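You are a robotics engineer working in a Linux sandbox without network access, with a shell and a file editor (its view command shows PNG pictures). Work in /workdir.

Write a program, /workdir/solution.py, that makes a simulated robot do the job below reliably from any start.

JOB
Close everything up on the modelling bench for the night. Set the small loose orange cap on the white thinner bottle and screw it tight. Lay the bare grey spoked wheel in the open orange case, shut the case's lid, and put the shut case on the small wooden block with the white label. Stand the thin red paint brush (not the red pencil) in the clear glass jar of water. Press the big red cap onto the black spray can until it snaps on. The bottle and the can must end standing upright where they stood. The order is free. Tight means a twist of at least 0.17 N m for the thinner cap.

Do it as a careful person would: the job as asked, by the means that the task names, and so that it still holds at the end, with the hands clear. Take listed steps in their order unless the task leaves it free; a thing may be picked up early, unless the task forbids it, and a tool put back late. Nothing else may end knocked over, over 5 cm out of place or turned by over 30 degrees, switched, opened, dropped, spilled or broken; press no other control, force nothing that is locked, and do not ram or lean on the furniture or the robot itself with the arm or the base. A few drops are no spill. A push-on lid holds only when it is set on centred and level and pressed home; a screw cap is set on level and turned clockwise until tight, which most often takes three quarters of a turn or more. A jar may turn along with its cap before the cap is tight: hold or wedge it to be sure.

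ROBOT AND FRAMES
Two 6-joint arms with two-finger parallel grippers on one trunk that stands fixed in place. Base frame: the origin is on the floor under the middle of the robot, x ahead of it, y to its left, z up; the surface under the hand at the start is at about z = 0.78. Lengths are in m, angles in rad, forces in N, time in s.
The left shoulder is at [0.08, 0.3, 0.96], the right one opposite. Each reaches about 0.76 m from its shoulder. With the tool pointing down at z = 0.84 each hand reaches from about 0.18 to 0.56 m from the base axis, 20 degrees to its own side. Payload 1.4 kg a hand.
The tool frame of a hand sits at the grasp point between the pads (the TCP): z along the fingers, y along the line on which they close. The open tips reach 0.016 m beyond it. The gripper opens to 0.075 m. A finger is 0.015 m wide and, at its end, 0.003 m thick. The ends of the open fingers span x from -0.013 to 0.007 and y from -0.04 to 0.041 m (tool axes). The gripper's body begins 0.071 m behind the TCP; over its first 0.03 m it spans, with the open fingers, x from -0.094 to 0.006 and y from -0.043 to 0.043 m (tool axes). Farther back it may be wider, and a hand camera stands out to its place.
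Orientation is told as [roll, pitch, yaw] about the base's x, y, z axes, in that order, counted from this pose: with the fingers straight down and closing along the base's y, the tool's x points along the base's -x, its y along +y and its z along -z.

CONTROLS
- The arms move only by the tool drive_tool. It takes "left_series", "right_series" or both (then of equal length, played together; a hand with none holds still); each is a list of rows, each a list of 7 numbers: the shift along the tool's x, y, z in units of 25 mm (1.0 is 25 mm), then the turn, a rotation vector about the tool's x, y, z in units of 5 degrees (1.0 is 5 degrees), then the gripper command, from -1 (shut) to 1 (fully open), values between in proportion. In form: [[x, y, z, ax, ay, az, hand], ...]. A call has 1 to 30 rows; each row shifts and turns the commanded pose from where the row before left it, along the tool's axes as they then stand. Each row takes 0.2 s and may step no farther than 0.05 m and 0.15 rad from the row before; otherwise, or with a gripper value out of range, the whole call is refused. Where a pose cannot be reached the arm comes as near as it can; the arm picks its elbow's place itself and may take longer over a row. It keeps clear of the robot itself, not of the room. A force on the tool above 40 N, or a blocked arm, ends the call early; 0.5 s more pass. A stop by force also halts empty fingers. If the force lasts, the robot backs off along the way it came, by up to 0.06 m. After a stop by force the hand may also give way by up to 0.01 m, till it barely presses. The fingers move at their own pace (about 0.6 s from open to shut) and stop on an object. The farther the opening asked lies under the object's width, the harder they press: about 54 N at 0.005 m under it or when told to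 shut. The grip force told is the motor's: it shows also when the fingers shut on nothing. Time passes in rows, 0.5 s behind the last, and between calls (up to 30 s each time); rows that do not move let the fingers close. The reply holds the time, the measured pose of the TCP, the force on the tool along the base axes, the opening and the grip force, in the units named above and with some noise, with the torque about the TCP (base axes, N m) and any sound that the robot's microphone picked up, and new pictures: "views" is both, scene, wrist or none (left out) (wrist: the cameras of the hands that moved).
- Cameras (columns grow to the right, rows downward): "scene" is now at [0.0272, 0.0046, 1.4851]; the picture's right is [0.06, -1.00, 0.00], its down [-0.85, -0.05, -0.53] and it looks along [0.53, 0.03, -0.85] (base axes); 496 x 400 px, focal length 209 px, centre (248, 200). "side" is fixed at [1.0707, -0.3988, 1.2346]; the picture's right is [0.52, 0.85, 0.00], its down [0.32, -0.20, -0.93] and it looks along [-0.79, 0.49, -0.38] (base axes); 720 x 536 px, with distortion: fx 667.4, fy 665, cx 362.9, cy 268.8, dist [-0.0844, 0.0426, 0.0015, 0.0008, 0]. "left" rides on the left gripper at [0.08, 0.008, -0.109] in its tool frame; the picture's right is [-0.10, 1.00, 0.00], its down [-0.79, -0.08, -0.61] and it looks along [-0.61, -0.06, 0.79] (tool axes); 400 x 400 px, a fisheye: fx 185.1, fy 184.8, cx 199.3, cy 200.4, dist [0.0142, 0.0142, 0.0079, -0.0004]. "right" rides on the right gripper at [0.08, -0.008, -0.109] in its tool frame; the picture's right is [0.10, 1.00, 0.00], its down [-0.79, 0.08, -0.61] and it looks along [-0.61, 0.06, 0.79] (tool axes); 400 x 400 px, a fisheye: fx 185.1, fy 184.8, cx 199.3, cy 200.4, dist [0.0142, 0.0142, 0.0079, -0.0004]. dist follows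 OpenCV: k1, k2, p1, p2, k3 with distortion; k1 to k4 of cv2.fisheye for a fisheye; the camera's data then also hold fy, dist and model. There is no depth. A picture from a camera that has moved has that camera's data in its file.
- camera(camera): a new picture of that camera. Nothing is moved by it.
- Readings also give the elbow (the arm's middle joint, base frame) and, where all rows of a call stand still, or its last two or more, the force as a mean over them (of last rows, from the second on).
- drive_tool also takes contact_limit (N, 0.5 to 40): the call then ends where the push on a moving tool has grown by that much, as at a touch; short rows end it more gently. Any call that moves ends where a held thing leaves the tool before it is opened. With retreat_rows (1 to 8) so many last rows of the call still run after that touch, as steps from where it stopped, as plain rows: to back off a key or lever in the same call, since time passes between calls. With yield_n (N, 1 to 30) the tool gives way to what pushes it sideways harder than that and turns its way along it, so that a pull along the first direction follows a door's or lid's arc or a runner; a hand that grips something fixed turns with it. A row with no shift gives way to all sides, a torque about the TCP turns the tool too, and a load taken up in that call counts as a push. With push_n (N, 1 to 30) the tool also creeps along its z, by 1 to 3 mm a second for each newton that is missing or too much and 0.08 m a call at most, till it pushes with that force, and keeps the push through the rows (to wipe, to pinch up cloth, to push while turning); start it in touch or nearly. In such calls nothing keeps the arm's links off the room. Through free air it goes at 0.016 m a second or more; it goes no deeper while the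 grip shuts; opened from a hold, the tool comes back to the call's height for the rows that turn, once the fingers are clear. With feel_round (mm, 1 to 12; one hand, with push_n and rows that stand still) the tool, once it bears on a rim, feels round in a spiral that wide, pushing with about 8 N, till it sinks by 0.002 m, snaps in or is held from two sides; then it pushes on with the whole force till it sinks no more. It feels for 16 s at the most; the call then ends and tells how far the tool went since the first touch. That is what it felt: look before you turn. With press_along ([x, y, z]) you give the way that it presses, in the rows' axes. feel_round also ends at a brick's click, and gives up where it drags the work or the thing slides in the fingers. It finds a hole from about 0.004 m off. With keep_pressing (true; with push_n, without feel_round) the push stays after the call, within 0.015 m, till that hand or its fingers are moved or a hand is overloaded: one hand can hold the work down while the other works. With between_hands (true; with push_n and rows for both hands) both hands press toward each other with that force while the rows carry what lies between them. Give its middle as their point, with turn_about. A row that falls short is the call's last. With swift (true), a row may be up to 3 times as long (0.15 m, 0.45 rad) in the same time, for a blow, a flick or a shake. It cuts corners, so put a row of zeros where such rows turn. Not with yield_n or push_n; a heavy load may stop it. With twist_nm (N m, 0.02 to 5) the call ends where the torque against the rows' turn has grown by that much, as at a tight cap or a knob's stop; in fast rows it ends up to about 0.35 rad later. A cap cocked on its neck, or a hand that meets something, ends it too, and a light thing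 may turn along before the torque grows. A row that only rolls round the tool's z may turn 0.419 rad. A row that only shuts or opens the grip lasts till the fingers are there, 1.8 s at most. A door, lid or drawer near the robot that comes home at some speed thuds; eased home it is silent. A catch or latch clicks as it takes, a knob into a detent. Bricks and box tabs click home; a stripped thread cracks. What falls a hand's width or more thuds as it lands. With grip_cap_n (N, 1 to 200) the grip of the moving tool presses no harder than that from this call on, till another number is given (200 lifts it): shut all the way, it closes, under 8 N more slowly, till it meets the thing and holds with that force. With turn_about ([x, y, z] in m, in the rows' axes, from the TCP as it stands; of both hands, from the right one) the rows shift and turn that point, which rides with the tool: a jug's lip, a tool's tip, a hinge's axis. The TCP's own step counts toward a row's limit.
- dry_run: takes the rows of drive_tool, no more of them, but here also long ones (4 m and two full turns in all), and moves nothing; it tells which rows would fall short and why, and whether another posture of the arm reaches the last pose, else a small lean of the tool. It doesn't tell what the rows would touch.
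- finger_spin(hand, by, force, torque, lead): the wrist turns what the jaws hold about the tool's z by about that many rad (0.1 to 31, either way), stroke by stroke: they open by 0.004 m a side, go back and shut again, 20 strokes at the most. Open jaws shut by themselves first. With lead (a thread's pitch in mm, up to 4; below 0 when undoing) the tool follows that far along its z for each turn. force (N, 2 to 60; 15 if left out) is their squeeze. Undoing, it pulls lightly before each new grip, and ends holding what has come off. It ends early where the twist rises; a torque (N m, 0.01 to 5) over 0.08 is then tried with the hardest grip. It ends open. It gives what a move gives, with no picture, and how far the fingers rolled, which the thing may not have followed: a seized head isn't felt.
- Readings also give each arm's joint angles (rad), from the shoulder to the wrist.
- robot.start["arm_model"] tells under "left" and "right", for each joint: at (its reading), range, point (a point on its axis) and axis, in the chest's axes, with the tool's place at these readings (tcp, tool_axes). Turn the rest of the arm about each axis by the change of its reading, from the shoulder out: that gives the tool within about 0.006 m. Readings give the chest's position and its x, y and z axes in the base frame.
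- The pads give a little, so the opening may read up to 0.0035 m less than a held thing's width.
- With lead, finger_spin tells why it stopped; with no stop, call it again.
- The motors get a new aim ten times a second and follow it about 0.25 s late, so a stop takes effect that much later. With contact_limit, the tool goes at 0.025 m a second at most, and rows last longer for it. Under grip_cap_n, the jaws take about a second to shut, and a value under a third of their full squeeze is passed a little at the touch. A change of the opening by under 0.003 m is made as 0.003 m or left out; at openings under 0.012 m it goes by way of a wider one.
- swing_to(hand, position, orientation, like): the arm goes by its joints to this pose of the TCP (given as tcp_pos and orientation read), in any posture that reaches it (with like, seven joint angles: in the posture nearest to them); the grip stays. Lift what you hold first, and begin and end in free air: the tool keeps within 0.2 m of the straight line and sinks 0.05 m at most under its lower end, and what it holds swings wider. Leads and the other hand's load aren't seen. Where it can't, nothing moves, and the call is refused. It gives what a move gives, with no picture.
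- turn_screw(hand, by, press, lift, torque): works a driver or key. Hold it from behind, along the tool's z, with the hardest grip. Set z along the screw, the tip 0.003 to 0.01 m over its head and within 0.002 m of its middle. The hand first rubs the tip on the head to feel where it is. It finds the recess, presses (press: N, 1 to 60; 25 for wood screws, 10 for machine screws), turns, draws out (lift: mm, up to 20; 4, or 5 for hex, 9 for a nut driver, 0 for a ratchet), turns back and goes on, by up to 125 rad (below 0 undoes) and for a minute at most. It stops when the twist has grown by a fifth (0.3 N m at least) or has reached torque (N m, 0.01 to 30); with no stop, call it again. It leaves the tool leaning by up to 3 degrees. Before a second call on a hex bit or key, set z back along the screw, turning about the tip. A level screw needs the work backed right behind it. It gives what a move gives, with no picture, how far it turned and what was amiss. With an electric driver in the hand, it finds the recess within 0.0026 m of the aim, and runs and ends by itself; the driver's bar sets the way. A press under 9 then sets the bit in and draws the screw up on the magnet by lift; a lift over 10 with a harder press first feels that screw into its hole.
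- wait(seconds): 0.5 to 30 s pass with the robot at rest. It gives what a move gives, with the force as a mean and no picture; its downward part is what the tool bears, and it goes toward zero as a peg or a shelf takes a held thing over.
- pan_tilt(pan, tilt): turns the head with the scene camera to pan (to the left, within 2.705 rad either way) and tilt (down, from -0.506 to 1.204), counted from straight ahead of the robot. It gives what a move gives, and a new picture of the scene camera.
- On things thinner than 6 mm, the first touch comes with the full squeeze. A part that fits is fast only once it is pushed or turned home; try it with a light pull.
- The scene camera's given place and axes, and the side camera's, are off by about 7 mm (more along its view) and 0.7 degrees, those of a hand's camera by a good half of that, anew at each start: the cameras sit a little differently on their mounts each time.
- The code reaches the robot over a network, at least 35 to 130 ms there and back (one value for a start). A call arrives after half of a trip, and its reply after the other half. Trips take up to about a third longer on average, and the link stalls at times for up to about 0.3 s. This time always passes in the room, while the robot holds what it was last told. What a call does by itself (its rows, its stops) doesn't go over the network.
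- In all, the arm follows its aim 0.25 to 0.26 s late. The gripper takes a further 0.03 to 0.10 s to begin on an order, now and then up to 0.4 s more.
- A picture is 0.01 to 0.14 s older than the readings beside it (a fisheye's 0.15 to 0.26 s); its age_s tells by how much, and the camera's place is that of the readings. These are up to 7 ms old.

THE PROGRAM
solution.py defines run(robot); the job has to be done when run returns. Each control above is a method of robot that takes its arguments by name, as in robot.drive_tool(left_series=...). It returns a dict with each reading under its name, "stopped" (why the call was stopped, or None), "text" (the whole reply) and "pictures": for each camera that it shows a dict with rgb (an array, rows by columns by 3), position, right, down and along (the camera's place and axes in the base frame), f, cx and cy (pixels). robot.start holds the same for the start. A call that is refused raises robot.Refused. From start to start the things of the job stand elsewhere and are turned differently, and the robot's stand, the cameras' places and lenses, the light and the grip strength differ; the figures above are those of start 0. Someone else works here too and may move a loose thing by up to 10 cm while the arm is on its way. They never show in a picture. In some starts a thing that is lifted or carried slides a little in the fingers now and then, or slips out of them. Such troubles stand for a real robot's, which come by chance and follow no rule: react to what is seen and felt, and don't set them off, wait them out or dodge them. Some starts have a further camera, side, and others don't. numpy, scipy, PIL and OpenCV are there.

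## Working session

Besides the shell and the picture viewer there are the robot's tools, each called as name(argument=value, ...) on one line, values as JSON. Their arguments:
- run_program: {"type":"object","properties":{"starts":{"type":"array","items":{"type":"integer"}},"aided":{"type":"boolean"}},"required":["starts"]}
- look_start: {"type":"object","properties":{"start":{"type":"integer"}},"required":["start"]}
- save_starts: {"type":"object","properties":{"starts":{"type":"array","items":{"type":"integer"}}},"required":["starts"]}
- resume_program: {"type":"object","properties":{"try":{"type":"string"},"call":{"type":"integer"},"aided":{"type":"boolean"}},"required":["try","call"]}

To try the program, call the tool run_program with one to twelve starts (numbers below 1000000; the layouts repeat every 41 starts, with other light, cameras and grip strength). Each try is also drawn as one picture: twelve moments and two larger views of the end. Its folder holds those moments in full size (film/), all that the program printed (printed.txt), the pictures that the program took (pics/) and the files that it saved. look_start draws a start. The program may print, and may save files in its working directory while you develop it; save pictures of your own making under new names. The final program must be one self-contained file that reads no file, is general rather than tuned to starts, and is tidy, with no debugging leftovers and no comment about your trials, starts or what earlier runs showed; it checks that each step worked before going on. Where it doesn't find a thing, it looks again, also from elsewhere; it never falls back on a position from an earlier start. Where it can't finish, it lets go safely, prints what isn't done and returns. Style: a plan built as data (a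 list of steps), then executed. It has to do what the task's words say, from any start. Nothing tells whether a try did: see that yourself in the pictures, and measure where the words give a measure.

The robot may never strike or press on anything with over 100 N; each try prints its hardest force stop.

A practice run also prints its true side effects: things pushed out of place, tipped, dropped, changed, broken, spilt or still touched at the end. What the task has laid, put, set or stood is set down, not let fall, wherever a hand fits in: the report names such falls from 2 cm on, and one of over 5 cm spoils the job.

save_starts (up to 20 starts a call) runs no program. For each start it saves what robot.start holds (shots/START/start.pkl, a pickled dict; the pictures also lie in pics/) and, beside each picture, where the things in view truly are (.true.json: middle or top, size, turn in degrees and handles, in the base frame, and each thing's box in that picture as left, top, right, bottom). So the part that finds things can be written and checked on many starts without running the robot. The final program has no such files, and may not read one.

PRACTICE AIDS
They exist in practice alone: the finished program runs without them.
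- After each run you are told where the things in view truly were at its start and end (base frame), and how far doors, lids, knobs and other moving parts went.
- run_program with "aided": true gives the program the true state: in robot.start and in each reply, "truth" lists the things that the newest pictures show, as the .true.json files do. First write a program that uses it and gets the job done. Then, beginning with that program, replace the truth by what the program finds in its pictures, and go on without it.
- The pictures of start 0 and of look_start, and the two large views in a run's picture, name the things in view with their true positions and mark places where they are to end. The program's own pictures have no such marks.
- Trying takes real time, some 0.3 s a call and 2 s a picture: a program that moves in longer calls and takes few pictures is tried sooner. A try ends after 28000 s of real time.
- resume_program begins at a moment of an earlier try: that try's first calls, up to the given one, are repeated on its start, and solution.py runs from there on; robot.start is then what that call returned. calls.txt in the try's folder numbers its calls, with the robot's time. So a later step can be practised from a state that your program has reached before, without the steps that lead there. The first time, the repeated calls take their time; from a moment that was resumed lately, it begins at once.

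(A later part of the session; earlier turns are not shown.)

```bash
cd /workdir && cat dev/build.sh && wc src/*.py && python dev/sum.py 033 | head -120
```

```text
#!/bin/bash
# build.sh dev: with the logging harness; build.sh: the final program, without its log lines
cd /workdir
if [ -n "$1" ]; then cat src/[a-z]_*.py dev/harness.py > solution.py; else cat src/[a-z]_*.py | grep -v '^ *log(' > solution.py; fi
python3 -c "import ast;ast.parse(open('/workdir/solution.py').read())"
  139   716  5265 src/a_geom.py
  246  1531 12183 src/b_view.py
  176  1143  8706 src/c_things.py
  219  1696 12976 src/c_u_sight.py
  500  3119 26448 src/d_hand.py
  556  3381 27259 src/e_jobs.py
  105   526  4781 src/f_plan.py
 1941 12112 97618 total
033_start103 cap z892 red z953 bottle 7 can 0 blk 0 jar 0 tw [0.26, 0.4] 2 gap [-3.7] lid ['0.13'] brush ['0.36'] Fmax 16#203 {'hwheel': 0.5, 'jar': 0.69} stock
033_start104 cap z892 red z953 bottle 1 can 2 blk 0 jar 0 tw [0.18, 0.28, 0.3, 0.46] 4 gap [-1.6] lid ['0.19'] brush ['0.88'] Fmax 14#225 {'hwheel': 0.66} stock TROUBLE the left hand does not get to the brush
033_start105 cap z892 red z953 bottle 7 can 0 blk 0 jar 0 tw [0.32, 0.44] 2 gap [-0.2] lid ['0.30'] brush ['0.97'] Fmax 15#307 {'hwheel': 0.54, 'jar': 0.69} stock STOP row 9 (left): the held thing left the tool;    TROUBLE stopped in row 9 (left hand): the held thing left the tool; the commanded pose is now the measured one
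033_start106 cap z892 red z953 bottle 1 can 1 blk 0 jar 0 tw [0.08, 0.26, 0.29, 0.47] 4 gap [-0.3] lid ['0.37'] brush ['0.94'] Fmax 13#208 {'hwheel': 0.7} stock
033_start107 cap z892 red z953 bottle 5 can 0 blk 0 jar 0 tw [0.13, 0.27, 0.29, 0.42] 4 gap [-2.5] lid ['0.14'] brush ['0.92'] Fmax 15#190 {'wheel': 0.14} stock grey spoked  moved 79 @t105
033_start108 cap z892 red z953 bottle 3 can 1 blk 0 jar 0 tw [0.29, 0.45] 2 gap [-1.6] lid ['0.07'] brush ['0.77'] Fmax 15#190 {'hcase': 0.65} stock
033_start109 cap z892 red z953 bottle 4 can 1 blk 0 jar 0 tw [0.21, 0.28, 0.31, 0.49] 4 gap [-1.5] lid ['0.11'] brush ['0.71'] Fmax 12#234 {} stock
033_start110 cap z892 red z953 bottle 4 can 1 blk 0 jar 0 tw [0.22, 0.28, 0.3, 0.46] 4 gap [0.2] lid ['0.30'] brush ['0.84'] Fmax 14#203 {} stock
033_start112 cap z892 red z953 bottle 3 can 0 blk 0 jar 0 tw [0.32, 0.48] 2 gap [2.3] lid ['0.12'] brush ['0.82'] Fmax 14#202 {} stock
033_start114 cap z892 red z953 bottle 3 can 0 blk 0 jar 0 tw [0.18, 0.3, 0.28, 0.41] 4 gap [-2.3] lid ['0.06'] brush ['0.79'] Fmax 14#199 {'hwheel': 0.62} stock
033_start116 cap z892 red z953 bottle 0 can 1 blk 0 jar 0 tw [0.18, 0.31, 0.3, 0.42] 4 gap [-1.6] lid ['0.07'] brush ['0.86'] Fmax 15#244 {'orange cap': 0.67} stock
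033_start117 cap z892 red z953 bottle 4 can 0 blk 0 jar 0 tw [0.26, 0.29, 0.29, 0.42] 5 gap [-3.3] lid ['0.10'] brush ['0.80'] Fmax 13#195 {} stock
```

```bash
cd /workdir && cat src/a_geom.py src/b_view.py src/c_things.py
```

```text
import collections
import contextlib
import functools

import cv2
import numpy as np
from scipy.spatial import ConvexHull
from scipy.spatial.transform import Rotation

BENCH = 0.78
UP = np.array([0.0, 0.0, 1.0])
HANDS = ("left", "right")


# ---------------------------------------------------------------- geometry

def spin(axis, angle):
    """Rotation matrices about a coordinate axis (0, 1, 2), for any array of angles."""
    angle = np.asarray(angle, float)
    j, k = (axis + 1) % 3, (axis + 2) % 3
    R = np.zeros(angle.shape + (3, 3))
    R[..., axis, axis] = 1
    R[..., j, j] = R[..., k, k] = np.cos(angle)
    R[..., k, j] = np.sin(angle)
    R[..., j, k] = -np.sin(angle)
    return R


def rot(vector):
    return Rotation.from_rotvec(vector).as_matrix()


def rotvec(R):
    return Rotation.from_matrix(R).as_rotvec()


def wrap(angle):
    return (angle + np.pi) % (2 * np.pi) - np.pi


def unit(v):
    return v / (np.linalg.norm(v, axis=-1, keepdims=True) + 1e-12)


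def frame(p, R=np.eye(3)):
    """Homogeneous transforms from positions and rotations."""
    p = np.asarray(p, float)
    T = np.zeros(np.broadcast_shapes(p.shape[:-1], R.shape[:-2]) + (4, 4))
    T[..., :3, :3], T[..., :3, 3], T[..., 3, 3] = R, p, 1
    return T


def inverse(T):
    Rt = np.swapaxes(T[..., :3, :3], -1, -2)
    return frame(-(Rt @ T[..., :3, 3:])[..., 0], Rt)


def apply(T, points):
    return points @ np.swapaxes(T[..., :3, :3], -1, -2) + T[..., None, :3, 3]


def shifted(T, by):
    return frame(by) @ T


def pointing(yaw, tilt=0.0):
    """Tool axes: fingers down, leaning by tilt toward the heading yaw, closing across it."""
    return spin(2, yaw) @ spin(1, np.pi - np.asarray(tilt))


def between(A, B, steps):
    """Poses on the straight way from A to B, without A."""
    s = np.arange(1, steps + 1)[:, None] / steps
    turn = rotvec(A[:3, :3].T @ B[:3, :3])
    return frame(A[:3, 3] + s * (B[:3, 3] - A[:3, 3]), A[:3, :3] @ rot(s * turn))


def gap(A, B):
    """Distance and angle between two poses."""
    return np.linalg.norm(A[:3, 3] - B[:3, 3]), np.linalg.norm(rotvec(A[:3, :3].T @ B[:3, :3]))


# ---------------------------------------------------------------- the arm's kinematics

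class Arm:
    """Closed-form kinematics. Joints: swivel, shoulder, elbow, wrist pitch, wrist sway, roll."""

    def __init__(self, start, side):
        model = start["arm_model"][side]
        used = [0, 1, 3, 4, 5, 6]
        at, point = np.array(model["at"])[used], np.array(model["point"])[used]
        axes, tcp = np.array(model["tool_axes"]).T, np.array(model["tcp"])
        wrist = point[5] + axes[:, 2] * np.dot(point[4] - point[5], axes[:, 2])
        fore = point[3] - point[2]
        self.foot = np.r_[point[0, :2], point[1, 2]] + start["chest position"]
        self.offset = np.linalg.norm((point[1] - point[0])[:2])
        self.lengths = [np.linalg.norm(v) for v in (point[2] - point[1], fore, wrist - point[3])]
        self.crank = np.arctan2(np.linalg.norm(fore[:2]), fore[2]) - at[1] - at[2]
        self.tcp = axes.T @ (tcp - wrist) * [1, 0, 1]
        self.limits = np.array(model["range"])[used]
        self.limits[0] = [-2.0, 2.0]
        self.limits[4] -= np.pi / 2

    def links(self, q):
        """The tool's pose, and the places of shoulder, elbow, pitch joint, wrist centre and wrist motor."""
        q = np.asarray(q, float)
        swivel = spin(2, q[..., 0])
        pitch = q[..., 1] + q[..., 2] + q[..., 3]
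        places = [self.foot + self.offset * swivel[..., 0]]
        for length, a in zip(self.lengths, (q[..., 1], q[..., 1] + q[..., 2] + self.crank, pitch)):
            places.append(places[-1] + length * (np.sin(a)[..., None] * swivel[..., 0] + np.cos(a)[..., None] * UP))
        wrist = swivel @ spin(1, pitch)
        R = wrist @ spin(0, q[..., 4]) @ spin(2, q[..., 5])
        return frame(places[-1] + R @ self.tcp, R), np.stack(places + [places[-1] - 0.042 * wrist[..., 0]], -2)

    def forward(self, q):
        return self.links(q)[0]

    def solve(self, T):
        """Joint angles for tool poses; not-a-number where the arm is too short."""
        R = T[..., :3, :3]
        w = T[..., :3, 3] - R @ self.tcp - self.foot
        swivel = np.arctan2(w[..., 1], w[..., 0])
        M = spin(2, -swivel) @ R
        pitch = np.arctan2(M[..., 0, 2], M[..., 2, 2]) % (2 * np.pi)
        upper, fore, drop = self.lengths
        r = np.hypot(w[..., 0], w[..., 1]) - self.offset - drop * np.sin(pitch)
        z = w[..., 2] - drop * np.cos(pitch)
        c = (r * r + z * z - upper ** 2 - fore ** 2) / (2 * upper * fore)
        bend = np.arccos(np.where(np.abs(c) < 1, c, np.nan))
        shoulder = np.arctan2(r, z) - np.arctan2(fore * np.sin(bend), upper + fore * np.cos(bend))
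        elbow = bend - self.crank
        return np.stack([swivel, shoulder, elbow, pitch - shoulder - elbow,
                         -np.arcsin(np.clip(M[..., 1, 2], -1, 1)), np.arctan2(M[..., 1, 0], M[..., 1, 1])], -1)

    def slack(self, q):
        """How far joint angles keep from the limits and from the outstretched elbow."""
        room = np.minimum(q - self.limits[:, 0], self.limits[:, 1] - q).min(-1)
        return np.nan_to_num(np.minimum(room, (q[..., 2] + self.crank - 0.25) / 2), nan=-1.0)


# ---------------------------------------------------------------- pictures

def box_corners(low, high):
    return np.array([[x, y, z] for x in (low[0], high[0]) for y in (low[1], high[1]) for z in (low[2], high[2])])


def gripper_parts(width):
    """The gripper as convex pieces (their corners, in the tool frame)."""
    # Cuts through a finger: z, back x, front x, thickness.
    cuts = [(0.016, -0.008, 0.002, 0.003), (-0.010, -0.024, 0.005, 0.009),
            (-0.040, -0.055, 0.007, 0.021), (-0.060, -0.092, 0.008, 0.026), (-0.071, -0.092, 0.008, 0.026)]
    parts = [box_corners((-0.094, -0.045, -0.101), (0.006, 0.045, -0.062)),
             box_corners((-0.078, -0.033, -0.160), (-0.010, 0.033, -0.101))]
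    for sign in (1, -1):
        rings = [[(x, sign * (width / 2 + t), z) for x in (back, front) for t in (0, thick)]
                 for z, back, front, thick in cuts]
        parts += [np.array(a + b) for a, b in zip(rings, rings[1:])]
    return parts


def with_midpoints(corners, steps=4):
    i, j = np.triu_indices(len(corners), 1)
    s = np.linspace(0, 1, steps + 1)[:, None, None]
    return (corners[i] * s + corners[j] * (1 - s)).reshape(-1, 3)


def ramp(values, zero, one):
    return np.clip((values - zero) / (one - zero), 0, 1)


def white_balance(views):
    """Gains that give the bench's wood its usual colour in the pictures of one camera."""
    places = np.random.default_rng(0).uniform([0.24, -0.42, BENCH], [0.54, 0.42, BENCH], (1500, 3))
    pixels = [view.project(places) for view in views]
    wood = np.vstack([view.sample(view.rgb, p)[view.sees(p)] for view, p in zip(views, pixels)]) + 4.0
    return np.array([1.405, 1, 0.677]) / np.median(wood / wood[:, 1:2], axis=0)


class View:
    """One picture with its camera. T is the best knowledge of the camera's pose."""

    def __init__(self, picture, hand=None):
        self.balance = hand.balance if hand else np.ones(3)
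        self.rgb = np.ascontiguousarray(picture["rgb"])
        self.focal = np.array([picture["f"], picture.get("fy", picture["f"])])
        self.centre = np.array([picture["cx"], picture["cy"]])
        self.dist = picture["dist"] if picture.get("model") == "fisheye" else None
        axes = np.array([picture["right"], picture["down"], picture["along"]]).T
        self.told = frame(picture["position"], Rotation.from_matrix(axes).as_matrix())
        self.T = self.told
        self.hand = hand
        self.free = np.ones(self.rgb.shape[:2], np.uint8)
        if hand:
            self.joints, self.width = hand.read_joints, hand.width
            self.on_tool = inverse(hand.read_pose) @ self.told
            self.locate(hand.zero, hand.base, hand.mount)
            self.mask_gripper()

    def locate(self, zero, base, mount):
        self.tool = shifted(self.hand.arm.forward(self.joints + zero), base)
        self.T = self.tool @ self.on_tool @ mount

    def mask_gripper(self, margin=5):
        covered = (cv2.blur(self.rgb.max(-1), (3, 3)) < 6).astype(np.uint8)
        rows, columns = np.indices(covered.shape)
        covered &= np.hypot(columns - self.centre[0], rows - self.centre[1]) > 190
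        covered |= np.hypot(columns - self.centre[0], rows - self.centre[1]) > 212
        for part in gripper_parts(self.width):
            outline = cv2.convexHull(self.project(apply(self.tool, with_midpoints(part))).round().astype(np.int32))
            cv2.fillConvexPoly(covered, outline, 1)
        self.free = 1 - cv2.dilate(covered, np.ones((2 * margin + 1,) * 2, np.uint8))

    def smooth(self):
        return cv2.GaussianBlur(self.rgb.astype(np.float32), (0, 0), 0.65) + 4

    def colours(self):
        """How much each pixel has of each colour. Glare leaves the hue as it is."""
        red, green, blue = cv2.split(self.smooth * self.balance.astype(np.float32))
        depth, hue = (red - blue) / red, (green - blue) / np.maximum(red - blue, 1)
        vivid = ramp(depth, 0.15, 0.3)
        return {"orange": ramp((depth - 0.52) / 0.24 + (0.445 - hue) / 0.12, 0.45, 1.1) * ramp(hue, 0.15, 0.25) * vivid,
                "red": ramp(hue, 0.40, 0.15) * vivid,
                "grey": ramp(depth, 0.42, 0.22),
                "dull": ramp(depth, 0.48, 0.33) * ramp(depth, 0.0, 0.1),
                "olive": ramp(green * green / red / blue, 0.9, 1.12),
                "pale": ramp(hue, 0.455, 0.495) * ramp(hue, 0.62, 0.56) * vivid}

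    @property
    def eye(self):
        return self.T[:3, 3]

    def project(self, points):
        c = (points - self.eye) @ self.T[:3, :3]
        if self.dist is None:
            return c[..., :2] / np.maximum(c[..., 2:], 1e-4) * self.focal + self.centre
        r = np.hypot(c[..., 0], c[..., 1]) + 1e-12
        a = np.arctan2(r, c[..., 2])
        k, s = self.dist, np.minimum(a * a, 3.0)
        bent = a * (1 + s * (k[0] + s * (k[1] + s * (k[2] + s * k[3]))))
        return c[..., :2] * (bent / r)[..., None] * self.focal + self.centre

    def sample(self, image, pixels, method=cv2.INTER_LINEAR):
        """The image's values at any array of pixel places; zero outside."""
        flat = pixels.reshape(-1, 2).astype(np.float32)
        grid = np.pad(flat, ((0, -len(flat) % 1024), (0, 0))).reshape(-1, 1024, 2)
        values = cv2.remap(image, grid, None, method).reshape((-1,) + image.shape[2:])
        return values[:len(flat)].reshape(pixels.shape[:-1] + image.shape[2:])

    def sees(self, pixels):
        return self.sample(self.free, pixels, cv2.INTER_NEAREST) > 0


# ---------------------------------------------------------------- calibration on the bench's grain

MAP_LOW, MAP_HIGH = np.array([0.14, -0.75]), np.array([0.92, 0.75])


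def bench_texture(view, cell):
    """The picture laid flat on the bench, reduced to its fine pattern, and where that is valid."""
    grid = np.meshgrid(*[np.arange(a, b, cell) for a, b in zip(MAP_LOW, MAP_HIGH)], [BENCH], indexing="ij")
    points = np.stack(grid, -1)[:, :, 0]
    pixels = view.project(points)
    footprint = ((points - view.eye) ** 2).sum(-1) / (view.eye[2] - BENCH) / view.focal[0]
    valid = view.sees(pixels) & (footprint < max(0.0055, 2.5 * cell))
    weight = valid.astype(np.float32)
    grey = view.sample(np.log(view.rgb.astype(np.float32).sum(-1) + 20), pixels)

    def blur(image, sigma):
        return cv2.GaussianBlur(image * weight, (0, 0), sigma) / (cv2.GaussianBlur(weight, (0, 0), sigma) + 1e-6)

    fine = blur(grey, 0.9) - blur(grey, 3.0)
    return fine / np.sqrt(blur(fine * fine, 4) + 0.008 ** 2) * weight, valid


def match_textures(first, second, cell, half, search):
    """Places on the bench that two flattened pictures share, with the weight of each match."""
    (a, valid_a), (b, valid_b) = first, second
    both = cv2.boxFilter((valid_a & valid_b).astype(np.float32), -1, (2 * half + 1,) * 2)
    edge = half + search
    places = np.argwhere(both[edge:-edge:half, edge:-edge:half] > 0.9) * half + edge
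    if len(places) < 8:
        return None
    scores = np.array([cv2.matchTemplate(b[i - edge:i + edge + 1, j - edge:j + edge + 1],
                                         a[i - half:i + half + 1, j - half:j + half + 1], cv2.TM_CCOEFF_NORMED)
                       for i, j in places], float)
    peak = np.stack(np.divmod(scores.reshape(len(places), -1).argmax(1), 2 * search + 1), -1)
    inner = np.clip(peak, 1, 2 * search - 1)
    steps = np.arange(-1, 2)
    n = scores[np.arange(len(places))[:, None, None], inner[:, :1, None] + steps[:, None], inner[:, None, 1:] + steps]
    top = n[:, 1, 1]
    mixed = (n[:, 0, 2] + n[:, 2, 0] - n[:, 2, 2] - n[:, 0, 0]) / 4
    bend = np.stack([2 * top - n[:, 2, 1] - n[:, 0, 1], mixed, mixed, 2 * top - n[:, 1, 2] - n[:, 1, 0]], -1)
    bend = bend.reshape(-1, 2, 2)
    sharpness, ways = np.linalg.eigh(bend)
    good = (peak == inner).all(1) & (top > 0.55) & (sharpness[:, 0] > 0.002)
    if good.sum() < 6:
        return None
    slope = np.stack([n[:, 2, 1] - n[:, 0, 1], n[:, 1, 2] - n[:, 1, 0]], -1)[good] / 2
    shift = peak[good] - search + np.clip(np.linalg.solve(bend[good], slope[..., None])[..., 0], -1, 1)
    sigma = cell * np.sqrt(0.02 * (1.02 - top[good, None]) / sharpness[good] + 0.01)
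    here = MAP_LOW + places[good] * cell
    return here, here + shift * cell, np.swapaxes(ways[good], 1, 2) / sigma[..., None]


def on_bench(view, rays):
    """Where a camera's rays meet the bench, and how that changes with the camera's shift and turn."""
    way = rays @ view.T[:3, :3].T
    way *= (BENCH - view.eye[2]) / way[:, 2:]
    by_shift = np.concatenate([np.broadcast_to(np.eye(2), (len(way), 2, 2)), -(way[:, :2] / way[:, 2:])[..., None]], -1)
    return view.eye[:2] + way[:, :2], np.concatenate([by_shift, np.cross(way[:, None], by_shift)], -1)


def small_motion(x):
    return frame(x[..., :3], rot(x[..., 3:]))


def calibrate(hands, views):
    """Fit joint zeros and camera mounts so that all pictures agree on the bench.

    Returns the head camera's mount and the share of matches that agree."""
    spreads = [np.r_[np.radians([0.3, 0.3, 0.3, 2.5, 2.0, 2.5]), [0.0025] * 3, [0.003] * 3, [np.radians(0.3)] * 3]]
    spreads *= len(hands)
    spreads.append(np.r_[[0.005] * 3, [np.radians(0.5)] * 3])
    spreads += [np.radians([0.05, 0.06, 0.08, 0.13, 0.13, 0.13])] * len(views)
    weight = np.concatenate(spreads) ** -2.0
    head = 15 * len(hands) + np.arange(6)
    x = np.zeros(len(weight))
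    own = [np.r_[15 * hands.index(v.hand) + np.arange(15), head + 6 * (k + 1)] if v.hand else head
           for k, v in enumerate(views)]

    def errors(hand, values):
        # The readings are nearly right about the fingertips in the rest pose.
        read, true = hand.arm.forward([hand.rest, hand.rest + values[:6]])[:, :3, 3]
        return values[:6], values[6:9] + read - true, small_motion(values[9:15])

    def place(view, values):
        if view.hand:
            zero, base, mount = errors(view.hand, values)
            view.locate(zero + values[15:], base, mount)
        else:
            view.T = view.told @ small_motion(values)
        return view.T

    def derivative(view, values):
        moved = np.array([place(view, values + d) for d in 1e-5 * np.eye(len(values))])
        T = place(view, values)
        return np.c_[moved[:, :3, 3] - T[:3, 3], rotvec(moved[:, :3, :3] @ T[:3, :3].T)].T / 1e-5

    agreed = 0.0
    for cell, half, search, loose in ((0.005, 9, 8, 24), (0.0035, 11, 5, 12), (0.002, 15, 4, 6)):
        textures = [bench_texture(v, cell) for v in views]
        links = []
        for i, j in zip(*np.triu_indices(len(views), 1)):
            found = match_textures(textures[i], textures[j], cell, half, search)
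            if found:
                rays = [(np.c_[p, np.full(len(p), BENCH)] - views[k].eye) @ views[k].T[:3, :3]
                        for p, k in zip(found, (i, j))]
                links.append((i, j, *rays, found[2]))
        if not links:
            break
        for scale in np.geomspace(loose, 2, 6):
            motions = [derivative(v, x[k]) for v, k in zip(views, own)]
            H, g, misses = np.diag(weight), weight * x, []
            for i, j, rays_i, rays_j, W in links:
                (a, by_i), (b, by_j) = on_bench(views[i], rays_i), on_bench(views[j], rays_j)
                r = (W @ (a - b)[..., None])[..., 0]
                misses.append((r * r).sum(1))
                w = np.repeat(0.1 / (1 + misses[-1] / scale ** 2) ** 2, 2)
                J = np.zeros((r.size, len(x)))
                J[:, own[i]] += (W @ by_i).reshape(-1, 6) @ motions[i]
                J[:, own[j]] -= (W @ by_j).reshape(-1, 6) @ motions[j]
                used = np.union1d(own[i], own[j])
                J = J[:, used]
                H[np.ix_(used, used)] += J.T @ (J * w[:, None])
                g[used] += J.T @ (w * r.ravel())
            x -= np.linalg.solve(H, g)
            agreed = np.mean(np.concatenate(misses) < 6)
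        for view, k in zip(views, own):
            place(view, x[k])
    for k, hand in enumerate(hands):
        hand.zero, hand.base, hand.mount = errors(hand, x[15 * k:15 * k + 15])
    return small_motion(x[head]), agreed


# ---------------------------------------------------------------- the things

class Convex:
    """The convex hull of some points, of one colour, with marks along its edges."""

    def __init__(self, points, colour=None):
        self.points, self.colour = points, colour
        self.hull = ConvexHull(points)
        self.faces = np.unique(self.hull.equations.round(5), axis=0)

    def distance(self, p):
        return (p @ self.faces[:, :3].T + self.faces[:, 3]).max(-1)

    def edges(self):
        """For each mark: its place, the stretch of edge that it stands for, and the normals of the faces that meet there."""
        marks, normals = [], self.hull.equations[:, :3]
        for i, neighbours in enumerate(self.hull.neighbors):
            for k, j in enumerate(neighbours):
                if i < j and normals[i] @ normals[j] < 0.9999:
                    a, b = self.points[np.delete(self.hull.simplices[i], k)]
                    count = int(np.linalg.norm(b - a) / 0.003) + 1
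                    marks += [(a + (b - a) * (n + 0.5) / count, (b - a) / count, normals[i], normals[j]) for n in range(count)]
        return np.swapaxes(marks, 0, 1)

    def hides(self, eye, points):
        """Whether it lies between the eye and each point."""
        start, end = (p @ self.faces[:, :3].T + self.faces[:, 3] + 0.0003 for p in (eye, points))
        crossing = start / np.where(start == end, 1e-12, start - end)
        enters = np.where(start > end, crossing, 0).max(-1)
        leaves = np.where(start < end, crossing, 1).min(-1)
        return np.maximum(enters, 0) < np.minimum(leaves, 1)


class Round(Convex):
    """A turned shape, from its outline of (radius, height) in millimetres."""

    def __init__(self, colour, *outline):
        self.outline = np.array(outline) / 1000
        angles = np.linspace(0, 2 * np.pi, 36, endpoint=False)
        super().__init__(np.array([(r * np.cos(a), r * np.sin(a), z) for r, z in self.outline for a in angles]), colour)

    def distance(self, p):
        r, z = np.hypot(p[..., 0], p[..., 1]), p[..., 2]
        normals = unit(np.diff(self.outline, axis=0))[:, ::-1] * [1, -1]
        side = np.max([(r - a[0]) * n[0] + (z - a[1]) * n[1] for a, n in zip(self.outline, normals)], 0)
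        return np.maximum(side, np.maximum(self.outline[0, 1] - z, z - self.outline[-1, 1]))


def box(colour, low, high, T=np.eye(4)):
    """A box from two corners in millimetres, placed by T."""
    low, high = np.array(low) / 1000, np.array(high) / 1000
    return Convex(apply(T, box_edges((high - low) / 2) + (low + high) / 2), colour)


def rod(colour, *outline):
    """A thin thing that lies along x, from its outline of (x, radius) in millimetres."""
    xs = np.r_[np.arange(outline[0][0], outline[-1][0], 12), outline[-1][0]]
    radii = np.interp(xs, *np.transpose(outline))
    return Convex(np.array([(x, r * np.cos(a), 2.5 + r * np.sin(a)) for x, r in zip(xs, radii) for a in np.arange(9) * np.pi / 4.5]) / 1000, colour)


def box_edges(half, spacing=0.012):
    corners = box_corners(-half, half)
    return np.concatenate([np.linspace(a, b, int(np.linalg.norm(a - b) / spacing) + 2)
                           for k, a in enumerate(corners) for b in corners[k + 1:] if (a != b).sum() == 1])


HINGE = np.array([0.0, 0.034, 0.024])


def lid_frame(angle):
    """The case's lid in the case's frame: the origin on the hinge, the free edge toward -y."""
    return frame(HINGE, spin(0, -angle))


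def lid_parts(T=np.eye(4)):
    return [box("orange", (-45, -66.5, 0), (45, 0, 2.5), T), box("orange", (-12, -73, 0), (12, -66, 2.5), T)]


class Thing:
    """A thing of the job. T is its pose, with the origin in the middle of its foot; None while it is not known."""

    def __init__(self, name, parts, levels, plain, width=0.0):
        self.name, self.parts, self.width = name, parts, width
        self.plain = plain                    # how much of its outline commonly shows
        self.base = None                      # what it has been put on or in
        self.fast = False                     # whether it has been made fast there
        self.levels = levels                  # heights in millimetres at which it is sought
        self.looks = self.bulk = parts        # its shape as it shows from near, and from afar
        self.round = isinstance(parts[0], Round)
        self.home = None                      # where it has to be brought back to
        self.faint = False                    # whether one picture of it is too vague to better what many have told
        self.T = None

    @property
    def place(self):
        return self.T[:3, 3]

    @property
    def points(self):
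        return np.concatenate([part.points for part in self.parts])

    @property
    def outline(self):
        """Few points that mark out all of it."""
        return np.concatenate([part.points[::1 + len(part.points) // 30] for part in self.bulk])

    def gripped(self, width):
        """How it looks between the fingers: a thin cap gives."""
        give = (width + 0.001) / np.ptp(self.points[:, 1])
        return [Convex(part.points * [1, give, 1], part.colour) for part in self.looks] if self.round and 0.85 < give < 0.98 else self.looks

    def distance(self, points):
        local = (points - self.place) @ self.T[:3, :3]
        return np.min([part.distance(local) for part in self.parts], 0)


class Lid(Thing):
    """The case's lid while it stands open. Once shut, it counts as a part of the case."""

    def __init__(self, case):
        self.name, self.parts, self.looks, self.base, self.fast = "lid", lid_parts(), [], case, False
        self.open()

    @property
    def T(self):
        return self.base.T @ lid_frame(self.angle) if self.angle and self.base.T is not None else None

    def open(self):
        self.angle, self.base.levels = np.radians(100), (12, 23, 78)
        walls = [((-45, -32.5, 0), (45, -29, 24)), ((-45, 29, 0), (45, 32.5, 24)), ((-45, -32.5, 0), (-41, 32.5, 24)),
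                 ((41, -32.5, 0), (45, 32.5, 24)), ((-45, -32.5, 0), (45, 32.5, 2))]
        self.base.parts = [box("orange", (-45, -32.5, 0), (45, 32.5, 24))]
        self.base.bulk = self.base.parts + lid_parts(lid_frame(self.angle))
        self.base.looks = [box("orange", *wall) for wall in walls] + lid_parts(lid_frame(self.angle))

    def shut(self):
        self.angle, self.base.levels = 0.0, (12, 25)
        self.base.parts = self.base.looks = self.base.bulk = [box("orange", (-45, -32.5, 0), (45, 32.5, 26.5)), lid_parts(lid_frame(0))[1]]


def job_things():
    case = Thing("case", [box("orange", (-45, -32.5, 0), (45, 32.5, 24))], (), 0.62, 0.064)
    bottle = [Round("dull", (20, 0), (22, 4), (22, 84), (10.5, 103)), Round("dull", (10, 103), (10, 115.5))]
    can = Thing("can", [Round("dull", (29, 0), (31.5, 6), (31.5, 14)), Round("dull", (31.5, 14), (31.5, 147.5)),
                        Round("dull", (31, 147.5), (26, 155), (20.5, 162), (13.5, 167)), Round("dull", (8, 167), (8, 179))],
                (12, 78, 110, 145), 0.42)
    can.faint = True
    jar = Thing("jar", [Round(None, (33, 0), (33, 65), (30, 78))], (8, 22, 36), 0.45)
    jar.looks = jar.bulk = [Round("olive", (31, 4), (31, 37))]          # of the jar, only the water shows
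    wheel = Thing("wheel", [Round("grey", (24.7, 0.5), (27, 3.5), (27.7, 7), (27, 10.5), (24.7, 13), (21, 14))], (8,), 0.92, 0.055)
    wheel.looks = [Round("grey", (25.4, 3.9), (27, 4.8), (28, 7.3), (27, 9.8), (25.4, 10.7))]           # its rim
    return {thing.name: thing for thing in (
        Thing("red cap", [Round("red", (32.6, 0), (32.1, 46), (31, 49), (28.5, 51))], (12, 45), 0.85, 0.060),
        case, Lid(case),
        can,
        Thing("orange cap", [Round("orange", (12.7, 0), (12.7, 14))], (12,), 0.78, 0.025),
        wheel,
        Thing("bottle", bottle, (12, 45, 78, 110), 0.45, 0.043),
        Thing("block", [box("pale", (-50, -70, 0), (50, 70, 18))], (17,), 0.4),
        Thing("brush", [rod("red", (-85, 1.3), (0, 2.3), (55, 2.3)), rod("grey", (55, 2.2), (78, 1.5), (86, 0.6))], (2.5,), 0.52, 0.0032),
        jar)}


# What each thing is to go on, how high its foot then is over that thing's, and how far off its middle it may be.
SEATS = {"orange cap": ("bottle", 0.107, 0.008), "red cap": ("can", 0.148, 0.010),
         "wheel": ("case", 0.002, 0.018), "case": ("block", 0.018, 0.025)}


def trunk_distance(points):
    """How far points are from the robot's own beam and shoulders, with the margin that it keeps to them."""
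    x, y, z = np.moveaxis(points, -1, 0)
    return np.minimum(np.maximum(x - 0.165, z - 0.875), np.maximum(np.hypot(x - 0.06, np.abs(y) - 0.3) - 0.07, z - 1.03))
```

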